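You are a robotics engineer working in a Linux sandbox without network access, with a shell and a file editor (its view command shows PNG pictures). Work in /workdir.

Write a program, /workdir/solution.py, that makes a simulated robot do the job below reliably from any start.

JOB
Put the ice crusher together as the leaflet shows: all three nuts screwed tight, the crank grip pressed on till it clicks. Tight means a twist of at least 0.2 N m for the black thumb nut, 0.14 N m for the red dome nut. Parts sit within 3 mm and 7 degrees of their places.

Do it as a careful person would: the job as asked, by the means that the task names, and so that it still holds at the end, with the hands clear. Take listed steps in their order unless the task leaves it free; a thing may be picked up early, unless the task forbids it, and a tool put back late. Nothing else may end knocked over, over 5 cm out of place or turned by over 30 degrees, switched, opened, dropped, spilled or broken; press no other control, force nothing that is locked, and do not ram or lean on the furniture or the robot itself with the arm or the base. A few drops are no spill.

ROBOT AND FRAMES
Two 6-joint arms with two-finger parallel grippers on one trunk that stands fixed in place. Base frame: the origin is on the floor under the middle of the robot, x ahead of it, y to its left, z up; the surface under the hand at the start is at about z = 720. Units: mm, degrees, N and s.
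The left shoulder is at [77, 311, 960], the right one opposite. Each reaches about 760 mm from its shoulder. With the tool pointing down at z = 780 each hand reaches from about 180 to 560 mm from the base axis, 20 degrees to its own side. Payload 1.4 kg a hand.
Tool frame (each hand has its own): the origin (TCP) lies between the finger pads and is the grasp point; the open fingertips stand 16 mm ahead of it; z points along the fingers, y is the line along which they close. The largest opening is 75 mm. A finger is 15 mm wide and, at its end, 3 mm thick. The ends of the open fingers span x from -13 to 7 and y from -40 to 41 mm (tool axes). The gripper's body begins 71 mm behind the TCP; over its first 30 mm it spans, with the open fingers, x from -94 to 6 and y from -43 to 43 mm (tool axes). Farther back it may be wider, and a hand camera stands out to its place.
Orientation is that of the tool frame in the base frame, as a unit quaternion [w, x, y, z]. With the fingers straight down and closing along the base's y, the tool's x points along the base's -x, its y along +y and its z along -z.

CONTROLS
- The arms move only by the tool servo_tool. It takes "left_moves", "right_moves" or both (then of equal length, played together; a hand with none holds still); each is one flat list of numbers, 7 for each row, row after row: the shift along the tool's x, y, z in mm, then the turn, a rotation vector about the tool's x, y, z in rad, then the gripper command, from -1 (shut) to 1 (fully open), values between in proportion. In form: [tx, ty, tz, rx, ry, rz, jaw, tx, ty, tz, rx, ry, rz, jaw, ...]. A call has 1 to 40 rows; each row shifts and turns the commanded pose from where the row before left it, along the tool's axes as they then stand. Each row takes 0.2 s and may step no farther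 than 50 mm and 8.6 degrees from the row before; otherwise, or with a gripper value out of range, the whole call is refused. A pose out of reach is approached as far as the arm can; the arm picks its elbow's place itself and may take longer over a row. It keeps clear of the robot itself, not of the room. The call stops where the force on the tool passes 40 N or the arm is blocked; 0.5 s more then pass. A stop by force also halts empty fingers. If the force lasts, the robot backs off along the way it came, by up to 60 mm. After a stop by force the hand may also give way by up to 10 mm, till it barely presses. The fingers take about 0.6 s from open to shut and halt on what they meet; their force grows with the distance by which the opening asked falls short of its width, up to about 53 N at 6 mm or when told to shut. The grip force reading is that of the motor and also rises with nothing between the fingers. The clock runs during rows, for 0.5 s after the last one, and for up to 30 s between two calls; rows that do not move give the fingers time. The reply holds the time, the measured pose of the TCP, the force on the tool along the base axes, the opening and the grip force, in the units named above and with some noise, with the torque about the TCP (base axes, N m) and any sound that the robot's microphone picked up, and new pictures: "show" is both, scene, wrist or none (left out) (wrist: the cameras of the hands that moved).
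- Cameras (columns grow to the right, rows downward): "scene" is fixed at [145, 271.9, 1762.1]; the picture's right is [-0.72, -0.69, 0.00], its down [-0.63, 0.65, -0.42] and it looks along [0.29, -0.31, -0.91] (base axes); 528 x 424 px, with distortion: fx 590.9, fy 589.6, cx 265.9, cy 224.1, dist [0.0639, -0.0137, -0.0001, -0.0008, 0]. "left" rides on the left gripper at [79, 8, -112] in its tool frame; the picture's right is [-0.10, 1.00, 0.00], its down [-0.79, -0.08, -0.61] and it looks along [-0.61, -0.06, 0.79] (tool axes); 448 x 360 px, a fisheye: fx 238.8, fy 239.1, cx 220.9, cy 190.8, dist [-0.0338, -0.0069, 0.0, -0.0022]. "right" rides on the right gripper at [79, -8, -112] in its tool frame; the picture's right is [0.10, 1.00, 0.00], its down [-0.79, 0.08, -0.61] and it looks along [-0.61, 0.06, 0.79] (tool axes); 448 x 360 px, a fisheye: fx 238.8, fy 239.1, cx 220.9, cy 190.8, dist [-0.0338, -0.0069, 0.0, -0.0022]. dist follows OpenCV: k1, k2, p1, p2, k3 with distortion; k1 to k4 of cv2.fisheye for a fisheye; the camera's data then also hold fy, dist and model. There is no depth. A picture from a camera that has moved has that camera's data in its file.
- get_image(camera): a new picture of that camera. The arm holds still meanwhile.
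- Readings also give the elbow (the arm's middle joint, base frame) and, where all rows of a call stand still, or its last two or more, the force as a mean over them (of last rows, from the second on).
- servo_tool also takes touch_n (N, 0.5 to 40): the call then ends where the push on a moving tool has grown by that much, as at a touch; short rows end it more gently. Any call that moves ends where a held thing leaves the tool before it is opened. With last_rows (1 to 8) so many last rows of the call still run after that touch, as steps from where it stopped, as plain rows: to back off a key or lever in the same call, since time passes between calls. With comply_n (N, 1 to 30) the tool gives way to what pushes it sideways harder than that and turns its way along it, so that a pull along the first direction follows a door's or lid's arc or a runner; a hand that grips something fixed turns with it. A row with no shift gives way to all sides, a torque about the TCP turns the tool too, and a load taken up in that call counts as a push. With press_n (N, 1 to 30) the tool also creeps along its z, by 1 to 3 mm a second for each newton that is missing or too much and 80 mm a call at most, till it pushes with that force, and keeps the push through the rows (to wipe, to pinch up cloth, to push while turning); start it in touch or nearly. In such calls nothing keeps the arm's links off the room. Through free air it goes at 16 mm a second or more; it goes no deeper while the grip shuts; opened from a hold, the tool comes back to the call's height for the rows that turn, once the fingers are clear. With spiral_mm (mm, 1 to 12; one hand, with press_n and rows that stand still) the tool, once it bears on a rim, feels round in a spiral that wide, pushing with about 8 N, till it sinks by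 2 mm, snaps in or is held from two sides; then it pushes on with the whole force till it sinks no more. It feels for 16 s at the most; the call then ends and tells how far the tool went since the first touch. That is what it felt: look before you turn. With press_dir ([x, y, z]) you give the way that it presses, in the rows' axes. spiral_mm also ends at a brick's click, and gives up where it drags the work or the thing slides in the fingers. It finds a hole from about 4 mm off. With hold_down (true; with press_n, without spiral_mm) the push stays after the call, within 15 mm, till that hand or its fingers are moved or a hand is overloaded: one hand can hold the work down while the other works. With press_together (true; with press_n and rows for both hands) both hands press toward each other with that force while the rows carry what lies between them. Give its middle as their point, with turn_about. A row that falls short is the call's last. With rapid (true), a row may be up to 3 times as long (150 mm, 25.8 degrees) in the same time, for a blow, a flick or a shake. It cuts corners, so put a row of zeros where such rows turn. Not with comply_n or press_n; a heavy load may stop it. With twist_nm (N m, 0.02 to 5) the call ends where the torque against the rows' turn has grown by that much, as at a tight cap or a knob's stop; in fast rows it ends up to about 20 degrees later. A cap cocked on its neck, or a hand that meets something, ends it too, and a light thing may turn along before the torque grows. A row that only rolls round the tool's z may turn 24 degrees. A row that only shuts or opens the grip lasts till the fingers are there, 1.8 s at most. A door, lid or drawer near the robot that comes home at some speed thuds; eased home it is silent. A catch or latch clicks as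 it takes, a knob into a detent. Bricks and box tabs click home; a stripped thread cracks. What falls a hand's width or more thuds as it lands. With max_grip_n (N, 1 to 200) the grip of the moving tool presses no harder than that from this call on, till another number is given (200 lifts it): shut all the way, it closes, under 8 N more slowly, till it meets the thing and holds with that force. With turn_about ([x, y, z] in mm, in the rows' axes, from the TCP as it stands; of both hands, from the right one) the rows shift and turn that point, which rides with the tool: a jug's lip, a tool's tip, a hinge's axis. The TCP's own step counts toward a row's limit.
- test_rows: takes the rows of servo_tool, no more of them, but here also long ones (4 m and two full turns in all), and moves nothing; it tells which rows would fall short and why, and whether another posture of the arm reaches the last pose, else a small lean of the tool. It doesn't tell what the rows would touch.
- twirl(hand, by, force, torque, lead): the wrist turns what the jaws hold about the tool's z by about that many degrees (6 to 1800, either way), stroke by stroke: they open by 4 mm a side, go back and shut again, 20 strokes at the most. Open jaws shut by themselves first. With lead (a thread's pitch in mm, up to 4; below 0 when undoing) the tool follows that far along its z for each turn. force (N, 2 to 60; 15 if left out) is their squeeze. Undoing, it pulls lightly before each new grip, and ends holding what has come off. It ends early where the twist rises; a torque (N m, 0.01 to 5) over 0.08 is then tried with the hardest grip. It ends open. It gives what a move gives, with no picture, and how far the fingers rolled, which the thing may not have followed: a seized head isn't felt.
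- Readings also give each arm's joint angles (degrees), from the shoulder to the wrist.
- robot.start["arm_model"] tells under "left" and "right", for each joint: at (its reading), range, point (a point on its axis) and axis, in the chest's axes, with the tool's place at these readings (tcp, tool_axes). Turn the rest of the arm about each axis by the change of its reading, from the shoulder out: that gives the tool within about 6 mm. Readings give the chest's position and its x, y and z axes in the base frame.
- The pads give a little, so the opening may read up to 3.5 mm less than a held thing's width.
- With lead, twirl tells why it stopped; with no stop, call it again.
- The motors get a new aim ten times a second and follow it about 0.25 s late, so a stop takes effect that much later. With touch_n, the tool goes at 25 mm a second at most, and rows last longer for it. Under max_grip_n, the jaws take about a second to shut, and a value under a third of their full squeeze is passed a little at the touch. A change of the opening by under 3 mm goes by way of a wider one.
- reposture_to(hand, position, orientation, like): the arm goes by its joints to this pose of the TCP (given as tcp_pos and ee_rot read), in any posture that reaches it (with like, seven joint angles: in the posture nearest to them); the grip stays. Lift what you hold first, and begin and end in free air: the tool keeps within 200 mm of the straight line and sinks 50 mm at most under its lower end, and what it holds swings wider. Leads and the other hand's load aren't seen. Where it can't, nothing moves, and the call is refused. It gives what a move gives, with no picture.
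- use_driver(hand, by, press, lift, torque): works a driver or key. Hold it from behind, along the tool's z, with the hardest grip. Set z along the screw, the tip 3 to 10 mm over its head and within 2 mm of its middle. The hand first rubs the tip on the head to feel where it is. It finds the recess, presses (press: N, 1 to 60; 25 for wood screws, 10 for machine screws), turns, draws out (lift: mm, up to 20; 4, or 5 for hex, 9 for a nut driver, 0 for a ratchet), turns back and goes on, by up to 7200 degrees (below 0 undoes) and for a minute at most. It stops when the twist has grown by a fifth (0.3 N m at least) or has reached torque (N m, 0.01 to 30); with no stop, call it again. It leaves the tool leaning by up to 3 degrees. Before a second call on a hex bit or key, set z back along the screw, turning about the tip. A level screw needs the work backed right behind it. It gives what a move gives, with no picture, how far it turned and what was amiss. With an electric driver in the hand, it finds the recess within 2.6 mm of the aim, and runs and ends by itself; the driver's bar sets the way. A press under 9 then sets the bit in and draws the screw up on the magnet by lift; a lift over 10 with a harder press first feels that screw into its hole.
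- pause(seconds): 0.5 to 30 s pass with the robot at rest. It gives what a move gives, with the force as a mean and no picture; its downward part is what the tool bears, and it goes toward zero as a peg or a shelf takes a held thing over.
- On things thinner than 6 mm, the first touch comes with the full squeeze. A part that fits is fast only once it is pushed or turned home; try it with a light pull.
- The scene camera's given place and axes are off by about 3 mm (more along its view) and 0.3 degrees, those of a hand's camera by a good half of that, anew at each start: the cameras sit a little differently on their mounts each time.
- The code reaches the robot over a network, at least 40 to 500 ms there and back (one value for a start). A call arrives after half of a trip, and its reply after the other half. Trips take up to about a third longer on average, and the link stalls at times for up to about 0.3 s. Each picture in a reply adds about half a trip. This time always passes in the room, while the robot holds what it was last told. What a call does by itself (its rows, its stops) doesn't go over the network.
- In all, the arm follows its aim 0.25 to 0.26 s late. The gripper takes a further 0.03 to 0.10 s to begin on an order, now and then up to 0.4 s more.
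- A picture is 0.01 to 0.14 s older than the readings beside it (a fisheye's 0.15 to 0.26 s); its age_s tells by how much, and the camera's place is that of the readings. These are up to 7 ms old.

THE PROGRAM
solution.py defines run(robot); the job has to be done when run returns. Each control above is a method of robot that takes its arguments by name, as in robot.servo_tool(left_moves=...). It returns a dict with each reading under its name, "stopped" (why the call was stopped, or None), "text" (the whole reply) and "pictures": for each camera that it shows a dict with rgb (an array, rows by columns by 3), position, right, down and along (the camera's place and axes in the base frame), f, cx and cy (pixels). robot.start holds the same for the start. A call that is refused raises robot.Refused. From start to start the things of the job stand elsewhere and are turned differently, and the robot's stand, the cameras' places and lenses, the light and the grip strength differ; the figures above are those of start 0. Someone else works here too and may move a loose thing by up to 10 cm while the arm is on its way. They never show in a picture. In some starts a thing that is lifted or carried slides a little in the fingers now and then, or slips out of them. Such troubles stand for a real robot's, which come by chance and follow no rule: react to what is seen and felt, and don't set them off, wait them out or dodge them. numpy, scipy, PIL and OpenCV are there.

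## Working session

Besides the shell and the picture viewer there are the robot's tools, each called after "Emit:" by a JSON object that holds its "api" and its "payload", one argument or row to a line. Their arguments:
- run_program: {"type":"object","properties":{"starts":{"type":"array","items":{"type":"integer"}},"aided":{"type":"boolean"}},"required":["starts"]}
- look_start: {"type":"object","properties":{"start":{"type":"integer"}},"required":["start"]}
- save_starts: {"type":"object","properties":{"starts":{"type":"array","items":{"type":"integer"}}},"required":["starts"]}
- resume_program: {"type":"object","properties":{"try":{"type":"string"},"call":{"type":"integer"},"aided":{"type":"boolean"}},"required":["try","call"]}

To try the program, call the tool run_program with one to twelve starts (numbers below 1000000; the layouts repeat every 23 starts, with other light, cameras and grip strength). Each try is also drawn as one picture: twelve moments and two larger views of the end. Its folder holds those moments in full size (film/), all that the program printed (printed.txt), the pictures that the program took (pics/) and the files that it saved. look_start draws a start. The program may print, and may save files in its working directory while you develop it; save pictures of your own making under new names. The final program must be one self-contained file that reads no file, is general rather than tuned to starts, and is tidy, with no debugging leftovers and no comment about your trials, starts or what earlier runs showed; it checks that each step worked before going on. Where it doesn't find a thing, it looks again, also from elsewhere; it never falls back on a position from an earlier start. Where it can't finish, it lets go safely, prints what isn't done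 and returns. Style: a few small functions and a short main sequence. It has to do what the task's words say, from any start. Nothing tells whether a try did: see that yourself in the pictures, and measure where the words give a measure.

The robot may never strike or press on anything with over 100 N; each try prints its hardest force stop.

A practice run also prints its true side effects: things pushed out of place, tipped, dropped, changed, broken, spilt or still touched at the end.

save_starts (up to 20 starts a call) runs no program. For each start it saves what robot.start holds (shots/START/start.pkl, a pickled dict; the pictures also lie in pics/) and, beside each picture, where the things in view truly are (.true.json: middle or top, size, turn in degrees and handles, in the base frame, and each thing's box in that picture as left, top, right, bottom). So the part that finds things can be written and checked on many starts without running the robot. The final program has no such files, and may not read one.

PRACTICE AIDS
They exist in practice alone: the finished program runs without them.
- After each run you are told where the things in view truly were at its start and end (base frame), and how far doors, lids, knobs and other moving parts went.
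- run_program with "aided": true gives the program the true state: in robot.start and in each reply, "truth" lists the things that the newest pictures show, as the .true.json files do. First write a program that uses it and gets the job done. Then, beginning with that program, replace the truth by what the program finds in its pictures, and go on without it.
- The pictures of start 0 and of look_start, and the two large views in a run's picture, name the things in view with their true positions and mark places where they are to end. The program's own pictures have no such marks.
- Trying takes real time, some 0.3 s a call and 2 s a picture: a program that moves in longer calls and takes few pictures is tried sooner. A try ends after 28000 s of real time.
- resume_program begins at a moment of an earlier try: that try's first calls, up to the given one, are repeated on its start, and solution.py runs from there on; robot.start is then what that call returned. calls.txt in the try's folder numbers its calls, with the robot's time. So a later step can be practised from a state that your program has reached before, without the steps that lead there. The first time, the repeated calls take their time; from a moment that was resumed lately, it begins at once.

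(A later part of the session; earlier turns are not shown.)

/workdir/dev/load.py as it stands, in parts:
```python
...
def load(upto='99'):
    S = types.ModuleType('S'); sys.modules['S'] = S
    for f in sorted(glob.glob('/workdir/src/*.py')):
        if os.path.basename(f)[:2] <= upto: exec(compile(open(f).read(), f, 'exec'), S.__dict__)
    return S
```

Emit:
{"api": "run_program", "payload": {
  "starts": [68,69,70,71,72,73,74,75,76,77,78,79]
}}

```text
start 68: the program ran to its end; ended at 1981 s after 973 calls; force stops 0; side effects: none; picture: runs/044_start68/film.png
truly, at the start (base frame, mm): crusher stand middle [482.0, 14.0, 803.0], turned -90.0 degrees; steel catch cup middle [254.0, 48.0, 759.0], turned 116.0 degrees; red mill housing middle [363.0, 206.0, 792.0], turned 0.0 degrees; brass bush middle [438.0, -112.0, 735.0], turned 23.0 degrees; toothed ring middle [268.0, 306.0, 745.0], turned -14.0 degrees; toothed rotor middle [346.0, 282.0, 778.0], turned 33.0 degrees; white hopper middle [467.0, -231.0, 754.0], turned 0.0 degrees; blue hopper lid middle [356.0, -88.0, 741.0], turned -170.0 degrees; crank arm middle [591.0, -88.0, 736.0], turned 69.0 degrees; black thumb nut middle [600.0, -3.0, 728.0], turned -76.0 degrees; black thumb nut middle [620.0, 67.0, 728.0], turned 20.0 degrees; red dome nut middle [247.0, -86.0, 730.0], turned 35.0 degrees; black crank grip middle [274.0, 127.0, 746.0], turned 128.0 degrees; crusher parts board middle [422.0, 14.0, 724.0], turned -90.0 degrees; folded teal t-shirt middle [402.0, -485.0, 749.0], turned 1.0 degrees; folded teal t-shirt middle [397.0, -467.0, 729.0], turned -1.0 degrees
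truly, at the end (base frame, mm): crusher stand middle [482.0, 14.0, 803.0], turned -90.0 degrees; steel catch cup middle [483.0, 14.0, 779.0], turned -4.0 degrees; red mill housing middle [481.0, 13.0, 882.0], turned -90.0 degrees; white hopper middle [482.0, 13.0, 878.0], turned 90.0 degrees; blue hopper lid middle [481.0, 13.0, 909.0], turned -138.0 degrees; crank arm middle [481.0, 44.0, 935.0], turned 89.0 degrees; black thumb nut middle [482.0, -64.0, 872.0], turned -79.0 degrees; black thumb nut middle [482.0, 92.0, 872.0], turned -6.0 degrees; red dome nut middle [481.0, 13.0, 946.0], turned 84.0 degrees; black crank grip middle [482.0, 77.0, 950.0], turned 165.0 degrees; folded teal t-shirt middle [402.0, -485.0, 749.0], turned 1.0 degrees; folded teal t-shirt middle [397.0, -467.0, 729.0], turned -1.0 degrees; teal t-shirt middle [490.0, 478.0, 734.0]
Setback: the nut is not where it should be.
The ice crusher is put together.

start 69: the program ran to its end; ended at 1886 s after 926 calls; force stops 0; side effects: none; picture: runs/044_start69/film.png
truly, at the start (base frame, mm): crusher stand middle [482.0, 14.0, 803.0], turned -90.0 degrees; steel catch cup middle [540.0, 184.0, 763.0], turned 3.0 degrees; red mill housing middle [467.0, 259.0, 792.0], turned 0.0 degrees; brass bush middle [618.0, 175.0, 726.0], turned -36.0 degrees; toothed ring middle [326.0, 73.0, 748.0], turned 4.0 degrees; toothed rotor middle [596.0, 11.0, 769.0], turned -100.0 degrees; white hopper middle [467.0, -231.0, 754.0], turned 0.0 degrees; blue hopper lid middle [347.0, -151.0, 741.0], turned 180.0 degrees; crank arm middle [263.0, -52.0, 738.0], turned 124.0 degrees; black thumb nut middle [333.0, -17.0, 736.0], turned -151.0 degrees; black thumb nut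 middle [427.0, 160.0, 736.0], turned 49.0 degrees; red dome nut middle [236.0, -173.0, 730.0], turned 64.0 degrees; black crank grip middle [587.0, 120.0, 737.0], turned -174.0 degrees; crusher parts board middle [422.0, 14.0, 724.0], turned -90.0 degrees
truly, at the end (base frame, mm): crusher stand middle [482.0, 13.0, 803.0], turned -90.0 degrees; steel catch cup middle [482.0, 13.0, 779.0], turned 4.0 degrees; red mill housing middle [481.0, 14.0, 882.0], turned -90.0 degrees; white hopper middle [481.0, 12.0, 878.0], turned 90.0 degrees; blue hopper lid middle [480.0, 14.0, 909.0], turned -155.0 degrees; crank arm middle [482.0, 45.0, 935.0], turned 88.0 degrees; black thumb nut middle [482.0, -65.0, 872.0], turned 163.0 degrees; black thumb nut middle [482.0, 91.0, 872.0], turned -10.0 degrees; red dome nut middle [481.0, 14.0, 946.0], turned 105.0 degrees; black crank grip middle [483.0, 78.0, 950.0], turned -174.0 degrees; folded teal t-shirt middle [402.0, -485.0, 749.0], turned 1.0 degrees; folded teal t-shirt middle [397.0, -467.0, 729.0], turned -1.0 degrees; teal t-shirt middle [490.0, 478.0, 734.0]
The ice crusher is put together.

start 70: the program ran to its end; ended at 1876 s after 901 calls; force stops 0; side effects: none; picture: runs/044_start70/film.png
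truly, at the start (base frame, mm): crusher stand middle [482.0, -36.0, 803.0], turned -90.0 degrees; steel catch cup middle [333.0, 194.0, 763.0], turned 16.0 degrees; red mill housing middle [467.0, 209.0, 792.0], turned 0.0 degrees; brass bush middle [472.0, 149.0, 735.0], turned 129.0 degrees; toothed ring middle [287.0, 351.0, 739.0], turned 69.0 degrees; toothed rotor middle [529.0, 115.0, 778.0], turned 99.0 degrees; white hopper middle [467.0, -281.0, 754.0], turned 0.0 degrees; blue hopper lid middle [300.0, -187.0, 741.0], turned 19.0 degrees; crank arm middle [278.0, -45.0, 740.0], turned 154.0 degrees; black thumb nut middle [606.0, -154.0, 728.0], turned -31.0 degrees; black thumb nut middle [611.0, -36.0, 728.0], turned 95.0 degrees; red dome nut middle [391.0, -105.0, 739.0], turned -17.0 degrees; black crank grip middle [407.0, 42.0, 746.0], turned -128.0 degrees; crusher parts board middle [422.0, -36.0, 724.0], turned -90.0 degrees; teal t-shirt middle [490.0, 428.0, 734.0]; folded teal t-shirt middle [402.0, -535.0, 749.0], turned 1.0 degrees
truly, at the end (base frame, mm): crusher stand middle [482.0, -36.0, 803.0], turned -90.0 degrees; steel catch cup middle [482.0, -36.0, 779.0], turned -29.0 degrees; red mill housing middle [482.0, -36.0, 882.0], turned -90.0 degrees; toothed rotor middle [481.0, -35.0, 886.0], turned 84.0 degrees; white hopper middle [481.0, -36.0, 878.0], turned 90.0 degrees; blue hopper lid middle [481.0, -36.0, 909.0], turned 49.0 degrees; crank arm middle [482.0, -5.0, 935.0], turned 89.0 degrees; black thumb nut middle [481.0, -114.0, 872.0], turned -43.0 degrees; black thumb nut middle [482.0, 42.0, 872.0], turned 96.0 degrees; red dome nut middle [482.0, -36.0, 946.0], turned -17.0 degrees; black crank grip middle [482.0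, 29.0, 950.0], turned -147.0 degrees; folded teal t-shirt middle [402.0, -535.0, 749.0], turned 1.0 degrees; folded teal t-shirt middle [397.0, -517.0, 729.0], turned -1.0 degrees; teal t-shirt middle [490.0, 428.0, 734.0]
The ice crusher is put together.

start 71: the program ran to its end; ended at 2186 s after 1044 calls; force stops 0; side effects: none; picture: runs/044_start71/film.png
truly, at the start (base frame, mm): crusher stand middle [482.0, 14.0, 803.0], turned -90.0 degrees; steel catch cup middle [368.0, 166.0, 763.0], turned 3.0 degrees; red mill housing middle [467.0, 259.0, 792.0], turned 0.0 degrees; brass bush middle [273.0, 115.0, 735.0], turned 26.0 degrees; toothed ring middle [246.0, 271.0, 744.0], turned 2.0 degrees; toothed rotor middle [489.0, 172.0, 778.0], turned -53.0 degrees; white hopper middle [467.0, -231.0, 754.0], turned 0.0 degrees; blue hopper lid middle [299.0, -148.0, 741.0], turned -6.0 degrees; crank arm middle [375.0, 83.0, 740.0], turned -1.0 degrees; black thumb nut middle [444.0, -116.0, 736.0], turned -61.0 degrees; black thumb nut middle [380.0, -143.0, 736.0], turned 24.0 degrees; red dome nut middle [308.0, -22.0, 739.0], turned 169.0 degrees; black crank grip middle [600.0, -62.0, 737.0], turned -51.0 degrees; crusher parts board middle [422.0, 14.0, 724.0], turned -90.0 degrees; folded teal t-shirt middle [402.0, -485.0, 749.0], turned 1.0 degrees; folded teal t-shirt middle [397.0, -467.0, 729.0], turned -1.0 degrees
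truly, at the end (base frame, mm): crusher stand middle [483.0, 13.0, 803.0], turned -90.0 degrees; steel catch cup middle [482.0, 13.0, 779.0], turned -10.0 degrees; red mill housing middle [482.0, 13.0, 882.0], turned -90.0 degrees; toothed rotor middle [482.0, 12.0, 886.0], turned -83.0 degrees; white hopper middle [483.0, 12.0, 878.0], turned 90.0 degrees; blue hopper lid middle [481.0, 12.0, 909.0], turned 23.0 degrees; crank arm middle [483.0, -18.0, 935.0], turned -88.0 degrees; black thumb nut middle [483.0, 91.0, 872.0], turned -150.0 degrees; black thumb nut middle [483.0, -65.0, 872.0], turned -20.0 degrees; red dome nut middle [482.0, 13.0, 946.0], turned -174.0 degrees; black crank grip middle [485.0, -51.0, 950.0], turned -66.0 degrees; folded teal t-shirt middle [402.0, -485.0, 749.0], turned 1.0 degrees; folded teal t-shirt middle [397.0, -467.0, 729.0], turned -1.0 degrees; teal t-shirt middle [490.0, 478.0, 734.0]
Setback: the hopper is not where it should be.
The ice crusher is put together.

start 72: the program ran to its end; ended at 1968 s after 824 calls; force stops 0; side effects: none; picture: runs/044_start72/film.png
truly, at the start (base frame, mm): crusher stand middle [457.0, -366.0, 803.0], turned -135.0 degrees; steel catch cup middle [504.0, -180.0, 763.0], turned -123.0 degrees; red mill housing middle [651.0, -273.0, 792.0], turned 142.0 degrees; brass bush middle [395.0, -280.0, 735.0], turned 68.0 degrees; toothed ring middle [509.0, -58.0, 748.0], turned 99.0 degrees; toothed rotor middle [442.0, -237.0, 778.0], turned 15.0 degrees; white hopper middle [350.0, -527.0, 754.0], turned -32.0 degrees; blue hopper lid middle [245.0, -387.0, 741.0], turned 135.0 degrees; crank arm middle [315.0, -223.0, 740.0], turned 145.0 degrees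; black thumb nut middle [350.0, -330.0, 736.0], turned 146.0 degrees; black thumb nut middle [565.0, -469.0, 728.0], turned -65.0 degrees; red dome nut middle [178.0, -371.0, 739.0], turned 116.0 degrees; black crank grip middle [397.0, -89.0, 737.0], turned -135.0 degrees; crusher parts board middle [415.0, -324.0, 724.0], turned -135.0 degrees; folded teal t-shirt middle [48.0, -662.0, 749.0], turned -44.0 degrees; folded teal t-shirt middle [56.0, -646.0, 729.0], turned -46.0 degrees
truly, at the end (base frame, mm): crusher stand middle [457.0, -366.0, 803.0], turned -135.0 degrees; steel catch cup middle [456.0, -367.0, 779.0], turned -168.0 degrees; red mill housing middle [455.0, -366.0, 882.0], turned 45.0 degrees; toothed ring middle [455.0, -366.0, 842.0], turned 55.0 degrees; white hopper middle [455.0, -366.0, 878.0], turned 45.0 degrees; blue hopper lid middle [455.0, -366.0, 909.0], turned -151.0 degrees; crank arm middle [433.0, -386.0, 935.0], turned -138.0 degrees; black thumb nut middle [512.0, -311.0, 872.0], turned 145.0 degrees; black thumb nut middle [401.0, -421.0, 872.0], turned -93.0 degrees; red dome nut middle [455.0, -366.0, 946.0], turned 45.0 degrees; black crank grip middle [408.0, -409.0, 950.0], turned 178.0 degrees; crusher parts board middle [414.0, -324.0, 724.0], turned -135.0 degrees; folded teal t-shirt middle [48.0, -662.0, 749.0], turned -44.0 degrees; folded teal t-shirt middle [56.0, -646.0, 729.0], turned -46.0 degrees
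The ice crusher is put together.

start 73: the program ran to its end; ended at 2433 s after 1103 calls; force stops 0; side effects: none; picture: runs/044_start73/film.png
truly, at the start (base frame, mm): crusher stand middle [501.0, 22.0, 803.0], turned -113.0 degrees; steel catch cup middle [283.0, 193.0, 763.0], turned -95.0 degrees; red mill housing middle [417.0, 259.0, 792.0], turned 0.0 degrees; brass bush middle [572.0, 176.0, 726.0], turned 69.0 degrees; toothed ring middle [203.0, 279.0, 745.0], turned 139.0 degrees; toothed rotor middle [467.0, 169.0, 778.0], turned 180.0 degrees; white hopper middle [417.0, -231.0, 754.0], turned 0.0 degrees; blue hopper lid middle [340.0, -95.0, 741.0], turned 1.0 degrees; crank arm middle [360.0, 84.0, 740.0], turned 117.0 degrees; black thumb nut middle [187.0, -95.0, 728.0], turned -169.0 degrees; black thumb nut middle [208.0, 43.0, 732.0], turned 89.0 degrees; red dome nut middle [189.0, -228.0, 730.0], turned 129.0 degrees; black crank grip middle [203.0, 119.0, 737.0], turned 75.0 degrees; crusher parts board middle [372.0, 14.0, 724.0], turned -90.0 degrees; folded teal t-shirt middle [352.0, -485.0, 749.0], turned 1.0 degrees; folded teal t-shirt middle [347.0, -467.0, 729.0], turned -1.0 degrees
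truly, at the end (base frame, mm): crusher stand middle [434.0, 54.0, 803.0], turned -90.0 degrees; steel catch cup middle [434.0, 54.0, 779.0], turned -80.0 degrees; red mill housing middle [433.0, 53.0, 882.0], turned -90.0 degrees; white hopper middle [433.0, 53.0, 878.0], turned 89.0 degrees; blue hopper lid middle [432.0, 52.0, 909.0], turned 31.0 degrees; crank arm middle [433.0, 83.0, 935.0], turned 90.0 degrees; black thumb nut middle [433.0, -24.0, 872.0], turned 16.0 degrees; black thumb nut middle [435.0, 132.0, 872.0], turned -76.0 degrees; red dome nut middle [433.0, 53.0, 946.0], turned -94.0 degrees; black crank grip middle [433.0, 116.0, 950.0], turned -50.0 degrees; folded teal t-shirt middle [352.0, -485.0, 749.0], turned 1.0 degrees; folded teal t-shirt middle [347.0, -467.0, 729.0], turned -1.0 degrees; teal t-shirt middle [440.0, 478.0, 734.0]
Setback: the housing is not where it should be.
The ice crusher is put together.

start 74: the program ran to its end; ended at 1459 s after 744 calls; force stops 0; side effects: mill ring on the floor; picture: runs/044_start74/film.png
truly, at the start (base frame, mm): crusher stand middle [482.0, 14.0, 803.0], turned -90.0 degrees; steel catch cup middle [597.0, 96.0, 758.0], turned 79.0 degrees; red mill housing middle [467.0, 259.0, 792.0], turned 0.0 degrees; brass bush middle [333.0, -64.0, 735.0], turned 111.0 degrees; toothed ring middle [247.0, 221.0, 744.0], turned 2.0 degrees; toothed rotor middle [401.0, 181.0, 778.0], turned -98.0 degrees; white hopper middle [467.0, -231.0, 754.0], turned 0.0 degrees; blue hopper lid middle [347.0, -151.0, 741.0], turned 180.0 degrees; crank arm middle [301.0, -24.0, 740.0], turned -176.0 degrees; black thumb nut middle [609.0, 175.0, 728.0], turned 76.0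 degrees; black thumb nut middle [235.0, -118.0, 727.0], turned -122.0 degrees; red dome nut middle [252.0, -209.0, 730.0], turned 78.0 degrees; black crank grip middle [309.0, 87.0, 746.0], turned -108.0 degrees; crusher parts board middle [422.0, 14.0, 724.0], turned -90.0 degrees; folded teal t-shirt middle [402.0, -485.0, 749.0], turned 1.0 degrees; folded teal t-shirt middle [397.0, -467.0, 729.0], turned -1.0 degrees
truly, at the end (base frame, mm): crusher stand middle [482.0, 14.0, 803.0], turned -90.0 degrees; steel catch cup middle [483.0, 14.0, 779.0], turned 78.0 degrees; red mill housing middle [481.0, 15.0, 882.0], turned -90.0 degrees; brass bush middle [482.0, 15.0, 831.0], turned 124.0 degrees; toothed rotor middle [401.0, 181.0, 778.0], turned -98.0 degrees; white hopper middle [467.0, -231.0, 754.0], turned 0.0 degrees; blue hopper lid middle [347.0, -151.0, 741.0], turned 180.0 degrees; crank arm middle [301.0, -24.0, 740.0], turned -176.0 degrees; black thumb nut middle [609.0, 175.0, 728.0], turned 76.0 degrees; black thumb nut middle [235.0, -118.0, 727.0], turned -122.0 degrees; red dome nut middle [252.0, -209.0, 730.0], turned 78.0 degrees; black crank grip middle [309.0, 87.0, 746.0], turned -108.0 degrees; folded teal t-shirt middle [402.0, -485.0, 749.0], turned 1.0 degrees; folded teal t-shirt middle [397.0, -467.0, 729.0], turned -1.0 degrees; teal t-shirt middle [490.0, 478.0, 734.0]
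Setback: the ring has slipped out.
Setback: the ring is nowhere to be seen.
Setback: the ring is nowhere to be seen.
Setback: the ring is nowhere to be seen.
Setback: the ring is nowhere to be seen.
Setback: the ring is nowhere to be seen.
Setback: the ring is nowhere to be seen.
Setback: the ring is nowhere to be seen.
Setback: the ring is nowhere to be seen.
Stopped: the ring could not be fitted. Not done: ring, rotor, hopper, nut, nut, lid, crank, dome, grip.

start 75: the program ran to its end; ended at 2007 s after 939 calls; force stops 0; side effects: none; picture: runs/044_start75/film.png
truly, at the start (base frame, mm): crusher stand middle [457.0, -366.0, 803.0], turned -135.0 degrees; steel catch cup middle [548.0, -209.0, 763.0], turned -67.0 degrees; red mill housing middle [620.0, -182.0, 792.0], turned -45.0 degrees; brass bush middle [362.0, -361.0, 735.0], turned 118.0 degrees; toothed ring middle [583.0, 17.0, 739.0], turned 147.0 degrees; toothed rotor middle [615.0, -254.0, 778.0], turned 121.0 degrees; white hopper middle [273.0, -529.0, 754.0], turned -45.0 degrees; blue hopper lid middle [245.0, -387.0, 741.0], turned 135.0 degrees; crank arm middle [408.0, -157.0, 740.0], turned -96.0 degrees; black thumb nut middle [467.0, -497.0, 730.0], turned 30.0 degrees; black thumb nut middle [424.0, -281.0, 736.0], turned -138.0 degrees; red dome nut middle [210.0, -290.0, 730.0], turned -150.0 degrees; black crank grip middle [460.0, -14.0, 737.0], turned 33.0 degrees; crusher parts board middle [415.0, -324.0, 724.0], turned -135.0 degrees; leaflet middle [609.0, -580.0, 853.0], turned -130.0 degrees; folded teal t-shirt middle [48.0, -662.0, 749.0], turned -44.0 degrees
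truly, at the end (base frame, mm): crusher stand middle [457.0, -367.0, 803.0], turned -135.0 degrees; steel catch cup middle [456.0, -366.0, 779.0], turned -112.0 degrees; red mill housing middle [456.0, -367.0, 882.0], turned -135.0 degrees; white hopper middle [457.0, -368.0, 878.0], turned 45.0 degrees; blue hopper lid middle [456.0, -367.0, 909.0], turned -149.0 degrees; crank arm middle [433.0, -388.0, 935.0], turned -137.0 degrees; black thumb nut middle [401.0, -422.0, 872.0], turned 11.0 degrees; black thumb nut middle [512.0, -312.0, 872.0], turned -169.0 degrees; red dome nut middle [456.0, -367.0, 946.0], turned -166.0 degrees; black crank grip middle [409.0, -411.0, 950.0], turned -5.0 degrees; crusher parts board middle [414.0, -324.0, 724.0], turned -135.0 degrees; folded teal t-shirt middle [48.0, -662.0, 749.0], turned -44.0 degrees; folded teal t-shirt middle [56.0, -646.0, 729.0], turned -46.0 degrees; leaflet middle [609.0, -580.0, 853.0], turned -130.0 degrees
Setback: the rotor did not come up.
Setback: the lid does not sit right.
Setback: the dome did not come up.
The ice crusher is put together.

start 76: the program ran to its end; ended at 1770 s after 823 calls; force stops 0; side effects: none; picture: runs/044_start76/film.png
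truly, at the start (base frame, mm): crusher stand middle [457.0, -296.0, 803.0], turned -135.0 degrees; steel catch cup middle [585.0, -185.0, 763.0], turned 70.0 degrees; red mill housing middle [620.0, -112.0, 792.0], turned -45.0 degrees; brass bush middle [325.0, -146.0, 735.0], turned 141.0 degrees; toothed ring middle [403.0, -23.0, 745.0], turned 4.0 degrees; toothed rotor middle [603.0, -323.0, 769.0], turned 53.0 degrees; white hopper middle [273.0, -458.0, 754.0], turned -45.0 degrees; blue hopper lid middle [245.0, -317.0, 741.0], turned 135.0 degrees; crank arm middle [354.0, -113.0, 740.0], turned -47.0 degrees; black thumb nut middle [400.0, -206.0, 736.0], turned -100.0 degrees; black thumb nut middle [521.0, -410.0, 728.0], turned -84.0 degrees; red dome nut middle [350.0, -267.0, 739.0], turned -100.0 degrees; black crank grip middle [195.0, -265.0, 746.0], turned 50.0 degrees; crusher parts board middle [415.0, -253.0, 724.0], turned -135.0 degrees; folded teal t-shirt middle [48.0, -591.0, 749.0], turned -44.0 degrees; leaflet middle [629.0, -498.0, 853.0], turned -137.0 degrees
truly, at the end (base frame, mm): crusher stand middle [457.0, -296.0, 803.0], turned -135.0 degrees; steel catch cup middle [457.0, -295.0, 779.0], turned 68.0 degrees; red mill housing middle [456.0, -296.0, 882.0], turned -135.0 degrees; brass bush middle [456.0, -296.0, 831.0], turned 110.0 degrees; white hopper middle [456.0, -296.0, 878.0], turned 45.0 degrees; blue hopper lid middle [455.0, -296.0, 909.0], turned -134.0 degrees; crank arm middle [434.0, -317.0, 935.0], turned -136.0 degrees; black thumb nut middle [512.0, -241.0, 872.0], turned -127.0 degrees; black thumb nut middle [402.0, -351.0, 872.0], turned -125.0 degrees; red dome nut middle [456.0, -296.0, 946.0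], turned -99.0 degrees; black crank grip middle [410.0, -340.0, 950.0], turned 44.0 degrees; folded teal t-shirt middle [48.0, -591.0, 749.0], turned -44.0 degrees; folded teal t-shirt middle [56.0, -576.0, 729.0], turned -46.0 degrees; crusher parts board middle [415.0, -253.0, 724.0], turned -135.0 degrees; leaflet middle [629.0, -498.0, 853.0], turned -137.0 degrees; teal t-shirt middle [289.0, -832.0, 733.0]
The ice crusher is put together.

start 77: the program ran to its end; ended at 2410 s after 1065 calls; force stops 0; side effects: none; picture: runs/044_start77/film.png
truly, at the start (base frame, mm): crusher stand middle [428.0, -124.0, 803.0], turned 49.0 degrees; steel catch cup middle [427.0, 130.0, 763.0], turned -144.0 degrees; red mill housing middle [590.0, -24.0, 792.0], turned 132.0 degrees; brass bush middle [393.0, 200.0, 726.0], turned 131.0 degrees; toothed ring middle [466.0, 247.0, 745.0], turned 82.0 degrees; toothed rotor middle [274.0, 15.0, 778.0], turned -156.0 degrees; white hopper middle [238.0, -281.0, 754.0], turned -45.0 degrees; blue hopper lid middle [210.0, -140.0, 741.0], turned 135.0 degrees; crank arm middle [349.0, -28.0, 740.0], turned 118.0 degrees; black thumb nut middle [360.0, -383.0, 728.0], turned -109.0 degrees; black thumb nut middle [173.0, -20.0, 728.0], turned 146.0 degrees; red dome nut middle [426.0, -258.0, 735.0], turned -160.0 degrees; black crank grip middle [568.0, -158.0, 737.0], turned 100.0 degrees; crusher parts board middle [379.0, -76.0, 724.0], turned -135.0 degrees; leaflet middle [607.0, -341.0, 853.0], turned -136.0 degrees; folded teal t-shirt middle [12.0, -415.0, 749.0], turned -44.0 degrees
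truly, at the end (base frame, mm): crusher stand middle [427.0, -123.0, 803.0], turned 49.0 degrees; steel catch cup middle [427.0, -122.0, 779.0], turned -170.0 degrees; red mill housing middle [427.0, -122.0, 882.0], turned 49.0 degrees; toothed rotor middle [426.0, -122.0, 886.0], turned 168.0 degrees; white hopper middle [427.0, -123.0, 878.0], turned 49.0 degrees; blue hopper lid middle [426.0, -122.0, 909.0], turned -131.0 degrees; crank arm middle [447.0, -100.0, 935.0], turned 47.0 degrees; black thumb nut middle [376.0, -182.0, 872.0], turned -106.0 degrees; black thumb nut middle [478.0, -64.0, 872.0], turned 167.0 degrees; red dome nut middle [427.0, -122.0, 946.0], turned -95.0 degrees; black crank grip middle [470.0, -76.0, 950.0], turned 123.0 degrees; teal t-shirt middle [254.0, -655.0, 733.0]; folded teal t-shirt middle [12.0, -415.0, 749.0], turned -44.0 degrees; folded teal t-shirt middle [21.0, -399.0, 729.0], turned -46.0 degrees; leaflet middle [607.0, -341.0, 853.0], turned -136.0 degrees
Setback: the fingers missed the nut.
Setback: the fingers missed the nut.
Setback: the fingers missed the nut.
Setback: the crank does not go on.
The ice crusher is put together.

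start 78: the program ran to its end; ended at 2287 s after 904 calls; force stops 0; side effects: none; picture: runs/044_start78/film.png
truly, at the start (base frame, mm): crusher stand middle [482.0, -36.0, 803.0], turned -90.0 degrees; steel catch cup middle [397.0, 124.0, 763.0], turned 180.0 degrees; red mill housing middle [467.0, 209.0, 792.0], turned 0.0 degrees; brass bush middle [399.0, -15.0, 735.0], turned -8.0 degrees; toothed ring middle [314.0, 204.0, 748.0], turned 180.0 degrees; toothed rotor middle [346.0, 127.0, 778.0], turned 69.0 degrees; white hopper middle [467.0, -281.0, 754.0], turned 0.0 degrees; blue hopper lid middle [318.0, -121.0, 741.0], turned 22.0 degrees; crank arm middle [314.0, 18.0, 740.0], turned -100.0 degrees; black thumb nut middle [591.0, -107.0, 728.0], turned 34.0 degrees; black thumb nut middle [236.0, 39.0, 728.0], turned -57.0 degrees; red dome nut middle [276.0, -228.0, 739.0], turned -28.0 degrees; black crank grip middle [241.0, 210.0, 737.0], turned -147.0 degrees; crusher parts board middle [422.0, -36.0, 724.0], turned -90.0 degrees; folded teal t-shirt middle [402.0, -535.0, 749.0], turned 1.0 degrees; folded teal t-shirt middle [397.0, -517.0, 729.0], turned -1.0 degrees
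truly, at the end (base frame, mm): crusher stand middle [482.0, -37.0, 803.0], turned -90.0 degrees; steel catch cup middle [482.0, -37.0, 779.0], turned 149.0 degrees; red mill housing middle [481.0, -37.0, 882.0], turned -90.0 degrees; toothed rotor middle [481.0, -38.0, 886.0], turned 37.0 degrees; white hopper middle [481.0, -37.0, 878.0], turned 90.0 degrees; blue hopper lid middle [481.0, -37.0, 909.0], turned 34.0 degrees; crank arm middle [482.0, -69.0, 935.0], turned -88.0 degrees; black thumb nut middle [482.0, 41.0, 872.0], turned 47.0 degrees; black thumb nut middle [482.0, -115.0, 872.0], turned -142.0 degrees; red dome nut middle [481.0, -37.0, 946.0], turned 3.0 degrees; black crank grip middle [483.0, -102.0, 950.0], turned 141.0 degrees; folded teal t-shirt middle [402.0, -535.0, 749.0], turned 1.0 degrees; folded teal t-shirt middle [397.0, -517.0, 729.0], turned -1.0 degrees; teal t-shirt middle [490.0, 428.0, 734.0]
The ice crusher is put together.

start 79: the program ran to its end; ended at 2201 s after 1124 calls; force stops 0; side effects: none; picture: runs/044_start79/film.png
truly, at the start (base frame, mm): crusher stand middle [482.0, 14.0, 803.0], turned -90.0 degrees; steel catch cup middle [246.0, 156.0, 758.0], turned 5.0 degrees; red mill housing middle [466.0, 233.0, 792.0], turned 165.0 degrees; brass bush middle [570.0, 135.0, 735.0], turned -30.0 degrees; toothed ring middle [263.0, 312.0, 745.0], turned 44.0 degrees; toothed rotor middle [351.0, 107.0, 778.0], turned 48.0 degrees; white hopper middle [467.0, -231.0, 754.0], turned 0.0 degrees; blue hopper lid middle [347.0, -151.0, 741.0], turned 180.0 degrees; crank arm middle [330.0, -50.0, 740.0], turned -156.0 degrees; black thumb nut middle [601.0, -123.0, 728.0], turned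 -20.0 degrees; black thumb nut middle [594.0, 53.0, 728.0], turned 78.0 degrees; red dome nut middle [246.0, -130.0, 730.0], turned -25.0 degrees; black crank grip middle [241.0, -220.0, 737.0], turned 77.0 degrees; crusher parts board middle [422.0, 14.0, 724.0], turned -90.0 degrees; folded teal t-shirt middle [402.0, -485.0, 749.0], turned 1.0 degrees; folded teal t-shirt middle [397.0, -467.0, 729.0], turned -1.0 degrees
truly, at the end (base frame, mm): crusher stand middle [483.0, 13.0, 803.0], turned -90.0 degrees; steel catch cup middle [483.0, 13.0, 779.0], turned -114.0 degrees; red mill housing middle [482.0, 14.0, 882.0], turned 90.0 degrees; toothed rotor middle [482.0, 14.0, 886.0], turned 85.0 degrees; white hopper middle [483.0, 14.0, 878.0], turned 90.0 degrees; blue hopper lid middle [482.0, 14.0, 909.0], turned -151.0 degrees; crank arm middle [482.0, -17.0, 935.0], turned -90.0 degrees; black thumb nut middle [483.0, -65.0, 872.0], turned -34.0 degrees; black thumb nut middle [484.0, 91.0, 872.0], turned 17.0 degrees; red dome nut middle [482.0, 14.0, 946.0], turned 65.0 degrees; black crank grip middle [482.0, -50.0, 950.0], turned 131.0 degrees; folded teal t-shirt middle [402.0, -485.0, 749.0], turned 1.0 degrees; folded teal t-shirt middle [397.0, -467.0, 729.0], turned -1.0 degrees; teal t-shirt middle [490.0, 478.0, 734.0]
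Setback: the lid is not where it should be.
The ice crusher is put together.
```

View /workdir/runs/044_start74/film.png

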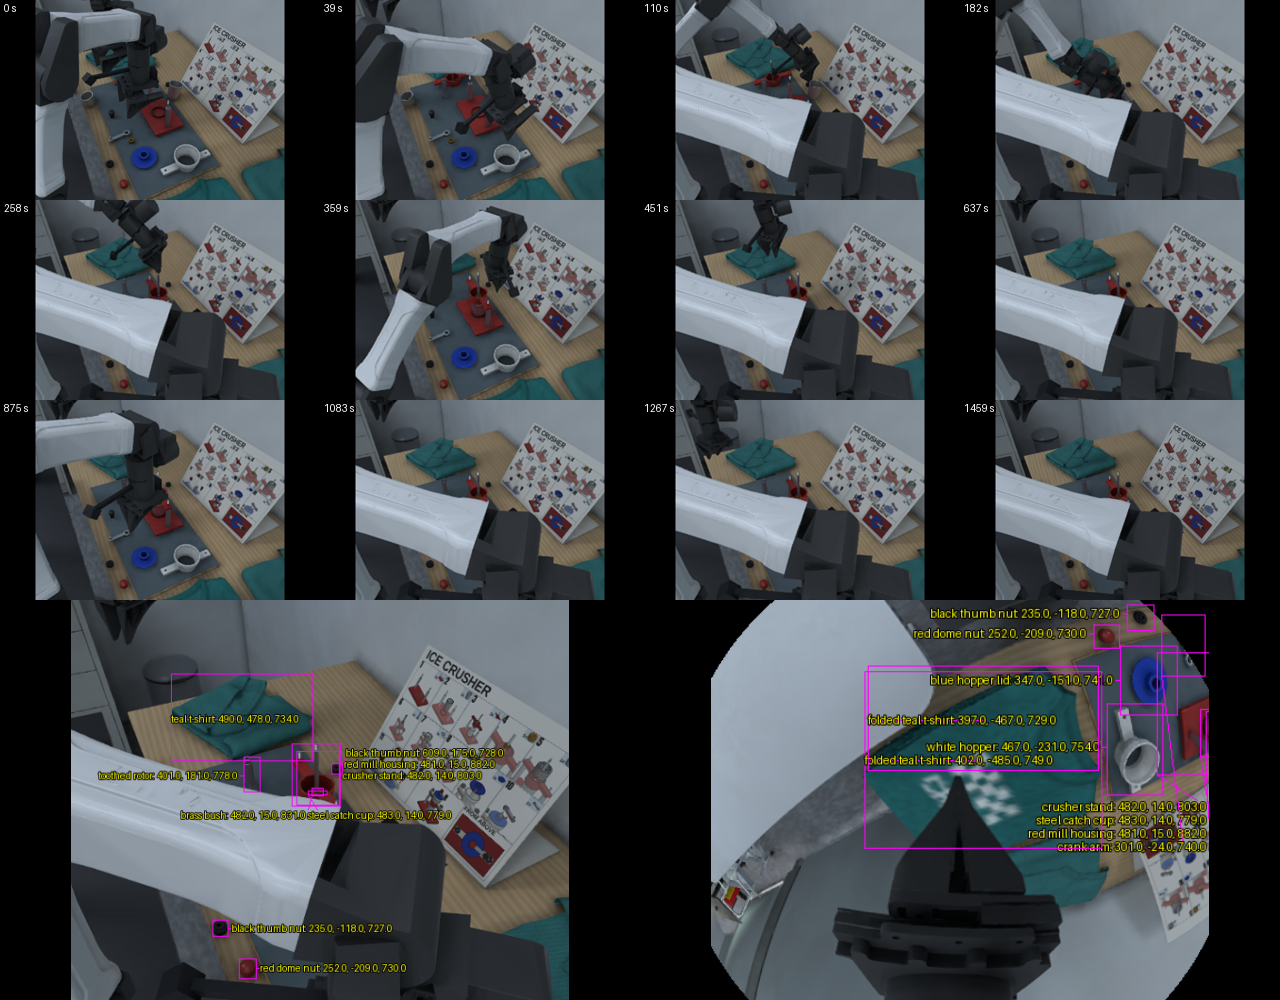

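```bash
cd /workdir; ls runs/044_start74 runs/044_start74/pics | head -30; grep -n -i "left the tool\|thud" runs/044_start74/calls.txt | head; head -5 runs/044_start74/calls.txt; cat dev/ls.sh; cat dev/pm.py
```

```text
runs/044_start74:
calls.txt
film
film.png
pics
printed.txt
solution.py

runs/044_start74/pics:
000_left.json
000_left.png
000_right.json
000_right.png
000_scene.json
000_scene.png
006_left.json
006_left.png
010_left.json
010_left.png
016_right.json
016_right.png
020_right.json
020_right.png
024_right.json
024_right.png
027_right.json
027_right.png
031_right.json
031_right.png
037_left.json
1 4.3 s servo_tool
2 5.1 s reposture_to
3 8.2 s servo_tool
4 9.0 s reposture_to
5 9.1 s get_image
ls /workdir/runs/$1/pics/*.png | sed 's/.*\///; s/_left.png/l/; s/_right.png/r/' | sort -n | tr '\n' ' '; echo
"""montage of raw pictures: pm.py run n n n [crop=x0,y0,x1,y1] [cols=] [z=]"""
import sys,glob,cv2,numpy as np
o=dict(a.split('=') for a in sys.argv if '=' in a); a=[a for a in sys.argv[1:] if '=' not in a]
x0,y0,x1,y1=map(int,o.get('crop','0,0,448,360').split(',')); z=float(o.get('z',1)); cols=int(o.get('cols',3)); T=[]
for n in a[1:]:
    f=glob.glob(f'/workdir/runs/{a[0]}/pics/{int(n):03d}_*.png')[0]; im=cv2.resize(cv2.imread(f)[::-1,::-1][y0:y1,x0:x1],None,fx=z,fy=z,interpolation=cv2.INTER_CUBIC)
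    cv2.putText(im,f.split('/')[-1][:-4],(4,16),0,.5,(0,255,255),1); T.append(im)
T+=[T[0]*0]*(-len(T)%cols); cv2.imwrite('/workdir/tmp/m.png',np.vstack([np.hstack(T[i:i+cols]) for i in range(0,len(T),cols)]))
```

```bash
cd /workdir && sh dev/ls.sh 044_start74 | cut -c1-700; awk '$2>200 && $2<330' runs/044_start74/calls.txt | tr '\n' ';' | cut -c1-3000
```

```text
000_scene.png 000l 000r 006l 010l 016r 020r 024r 027r 031r 037l 041l 044l 051r 058l 063l 067l 069l 075l 078l 082l 095l 099l 101l 105l 109l 113l 128l 132l 134l 138l 141l 145l 155l 158l 165r 171r 183l 186l 189l 193l 198r 202r 205r 210l 213l 217l 231l 234l 240r 243r 249l 252l 255l 258l 263l 267l 270l 273l 278r 282r 285r 290l 293l 296l 310l 314l 319r 322r 325r 328r 334l 337l 342l 345l 348l 351l 357r 360r 363r 368l 371l 375l 388l 392l 397r 400r 403r 406r 412l 415l 420l 423l 426l 429l 434r 438r 441r 446l 449l 452l 466l 469l 474r 477r 480r 484r 487r 492l 497l 500l 503l 506l 512r 515r 518r 523l 526l 529l 543l 546l 551r 554r 557r 560r 563r 569l 574l 577l 580l 583l 588r 591r 594r 600l 603l 606l 619l 6
87 203.9 s servo_tool;88 204.7 s reposture_to;89 204.8 s get_image;90 206.8 s servo_tool;91 207.9 s servo_tool;92 208.7 s reposture_to;93 208.8 s get_image;94 211.7 s servo_tool;95 214.1 s servo_tool;96 216.4 s servo_tool;97 218.8 s servo_tool;98 220.8 s servo_tool;99 223.8 s servo_tool;100 226.8 s servo_tool;101 229.7 s servo_tool;102 231.7 s servo_tool;103 233.7 s servo_tool;104 234.7 s servo_tool;105 236.7 s servo_tool;106 236.7 s get_image;107 244.4 s servo_tool;108 245.2 s reposture_to;109 245.3 s get_image;110 247.1 s servo_tool;111 247.2 s get_image;112 249.1 s servo_tool;113 250.2 s servo_tool;114 252.0 s servo_tool;115 252.1 s get_image;116 255.8 s servo_tool;117 256.6 s reposture_to;118 256.7 s get_image;119 258.4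 s servo_tool;120 259.2 s reposture_to;121 259.2 s get_image;122 261.3 s servo_tool;123 263.3 s servo_tool;124 265.2 s servo_tool;125 268.4 s servo_tool;126 271.4 s servo_tool;127 272.6 s servo_tool;128 273.6 s servo_tool;129 275.9 s servo_tool;130 276.0 s get_image;131 280.0 s servo_tool;132 280.8 s reposture_to;133 280.8 s get_image;134 286.7 s servo_tool;135 287.5 s reposture_to;136 296.2 s servo_tool;137 298.8 s servo_tool;138 299.6 s reposture_to;139 299.6 s get_image;140 301.4 s servo_tool;141 302.5 s servo_tool;142 303.7 s servo_tool;143 304.9 s servo_tool;144 304.9 s get_image;145 306.1 s servo_tool;146 307.6 s servo_tool;147 309.9 s servo_tool;148 310.7 s reposture_to;149 311.5 s reposture_to;150 320.3 s servo_tool;151 322.6 s servo_tool;152 323.4 s reposture_to;153 327.7 s servo_tool;154 328.4 s reposture_to;155 328.5 s get_image;
```

```bash
cd /workdir; cmp solution.py tmp/solution_044.py && echo same; python3 dev/pm.py 044_start74 134 138 141 145 155 158 cols=3; sed -n 128,160p runs/044_start74/calls.txt | tr '\n' ';'; grep -n get_image runs/044_start74/calls.txt | head -45 | tr '\n' ';'
```

```text
same
128 273.6 s servo_tool;129 275.9 s servo_tool;130 276.0 s get_image;131 280.0 s servo_tool;132 280.8 s reposture_to;133 280.8 s get_image;134 286.7 s servo_tool;135 287.5 s reposture_to;136 296.2 s servo_tool;137 298.8 s servo_tool;138 299.6 s reposture_to;139 299.6 s get_image;140 301.4 s servo_tool;141 302.5 s servo_tool;142 303.7 s servo_tool;143 304.9 s servo_tool;144 304.9 s get_image;145 306.1 s servo_tool;146 307.6 s servo_tool;147 309.9 s servo_tool;148 310.7 s reposture_to;149 311.5 s reposture_to;150 320.3 s servo_tool;151 322.6 s servo_tool;152 323.4 s reposture_to;153 327.7 s servo_tool;154 328.4 s reposture_to;155 328.5 s get_image;156 332.4 s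 servo_tool;157 333.1 s reposture_to;158 333.2 s get_image;159 335.8 s servo_tool;160 336.6 s reposture_to;5:5 9.1 s get_image;8:8 13.6 s get_image;13:13 22.1 s get_image;16:16 26.3 s get_image;19:19 33.3 s get_image;22:22 36.8 s get_image;25:25 39.8 s get_image;30:30 48.3 s get_image;33:33 51.4 s get_image;36:36 54.6 s get_image;41:41 95.5 s get_image;46:46 111.1 s get_image;50:50 126.0 s get_image;53:53 145.7 s get_image;55:55 147.6 s get_image;60:60 154.1 s get_image;63:63 160.0 s get_image;66:66 162.8 s get_image;77:77 183.7 s get_image;80:80 191.9 s get_image;82:82 193.8 s get_image;86:86 198.4 s get_image;89:89 204.8 s get_image;93:93 208.8 s get_image;106:106 236.7 s get_image;109:109 245.3 s get_image;111:111 247.2 s get_image;115:115 252.1 s get_image;118:118 256.7 s get_image;121:121 259.2 s get_image;130:130 276.0 s get_image;133:133 280.8 s get_image;139:139 299.6 s get_image;144:144 304.9 s get_image;155:155 328.5 s get_image;158:158 333.2 s get_image;161:161 336.6 s get_image;164:164 340.8 s get_image;169:169 354.5 s get_image;172:172 359.5 s get_image;175:175 364.5 s get_image;180:180 373.8 s get_image;183:183 377.0 s get_image;186:186 382.0 s get_image;199:199 415.8 s get_image;
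```

View /workdir/tmp/m.png

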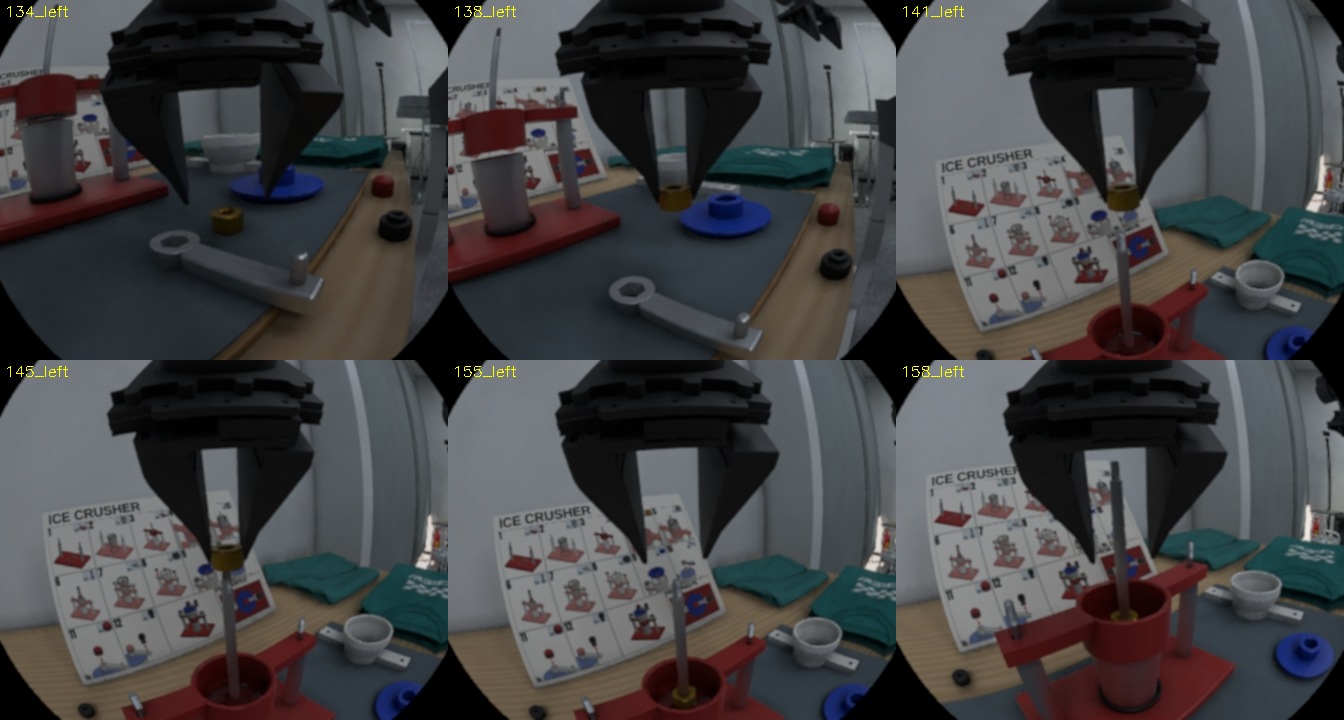

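```bash
cd /workdir && python3 dev/pm.py 044_start74 165 171 183 186 189 193 cols=3; python3 - <<'E'
import json,glob
for n in (165,171,183,186):
    f=glob.glob(f'/workdir/runs/044_start74/pics/{n}_*.json')[0]; d=json.load(open(f)); print(n,d.get('position'),d.get('along'))
E
```

```text
165 [338.6, 143.6, 841.1] [-0.7465, 0.6507, -0.1385]
171 [339.1, 144.9, 808.8] [-0.7463, 0.6558, -0.1139]
183 [350.4, 118.3, 1042.1] [0.644, -0.5464, -0.5355]
186 [163.0, 276.8, 1072.6] [0.5195, -0.3069, -0.7975]
```

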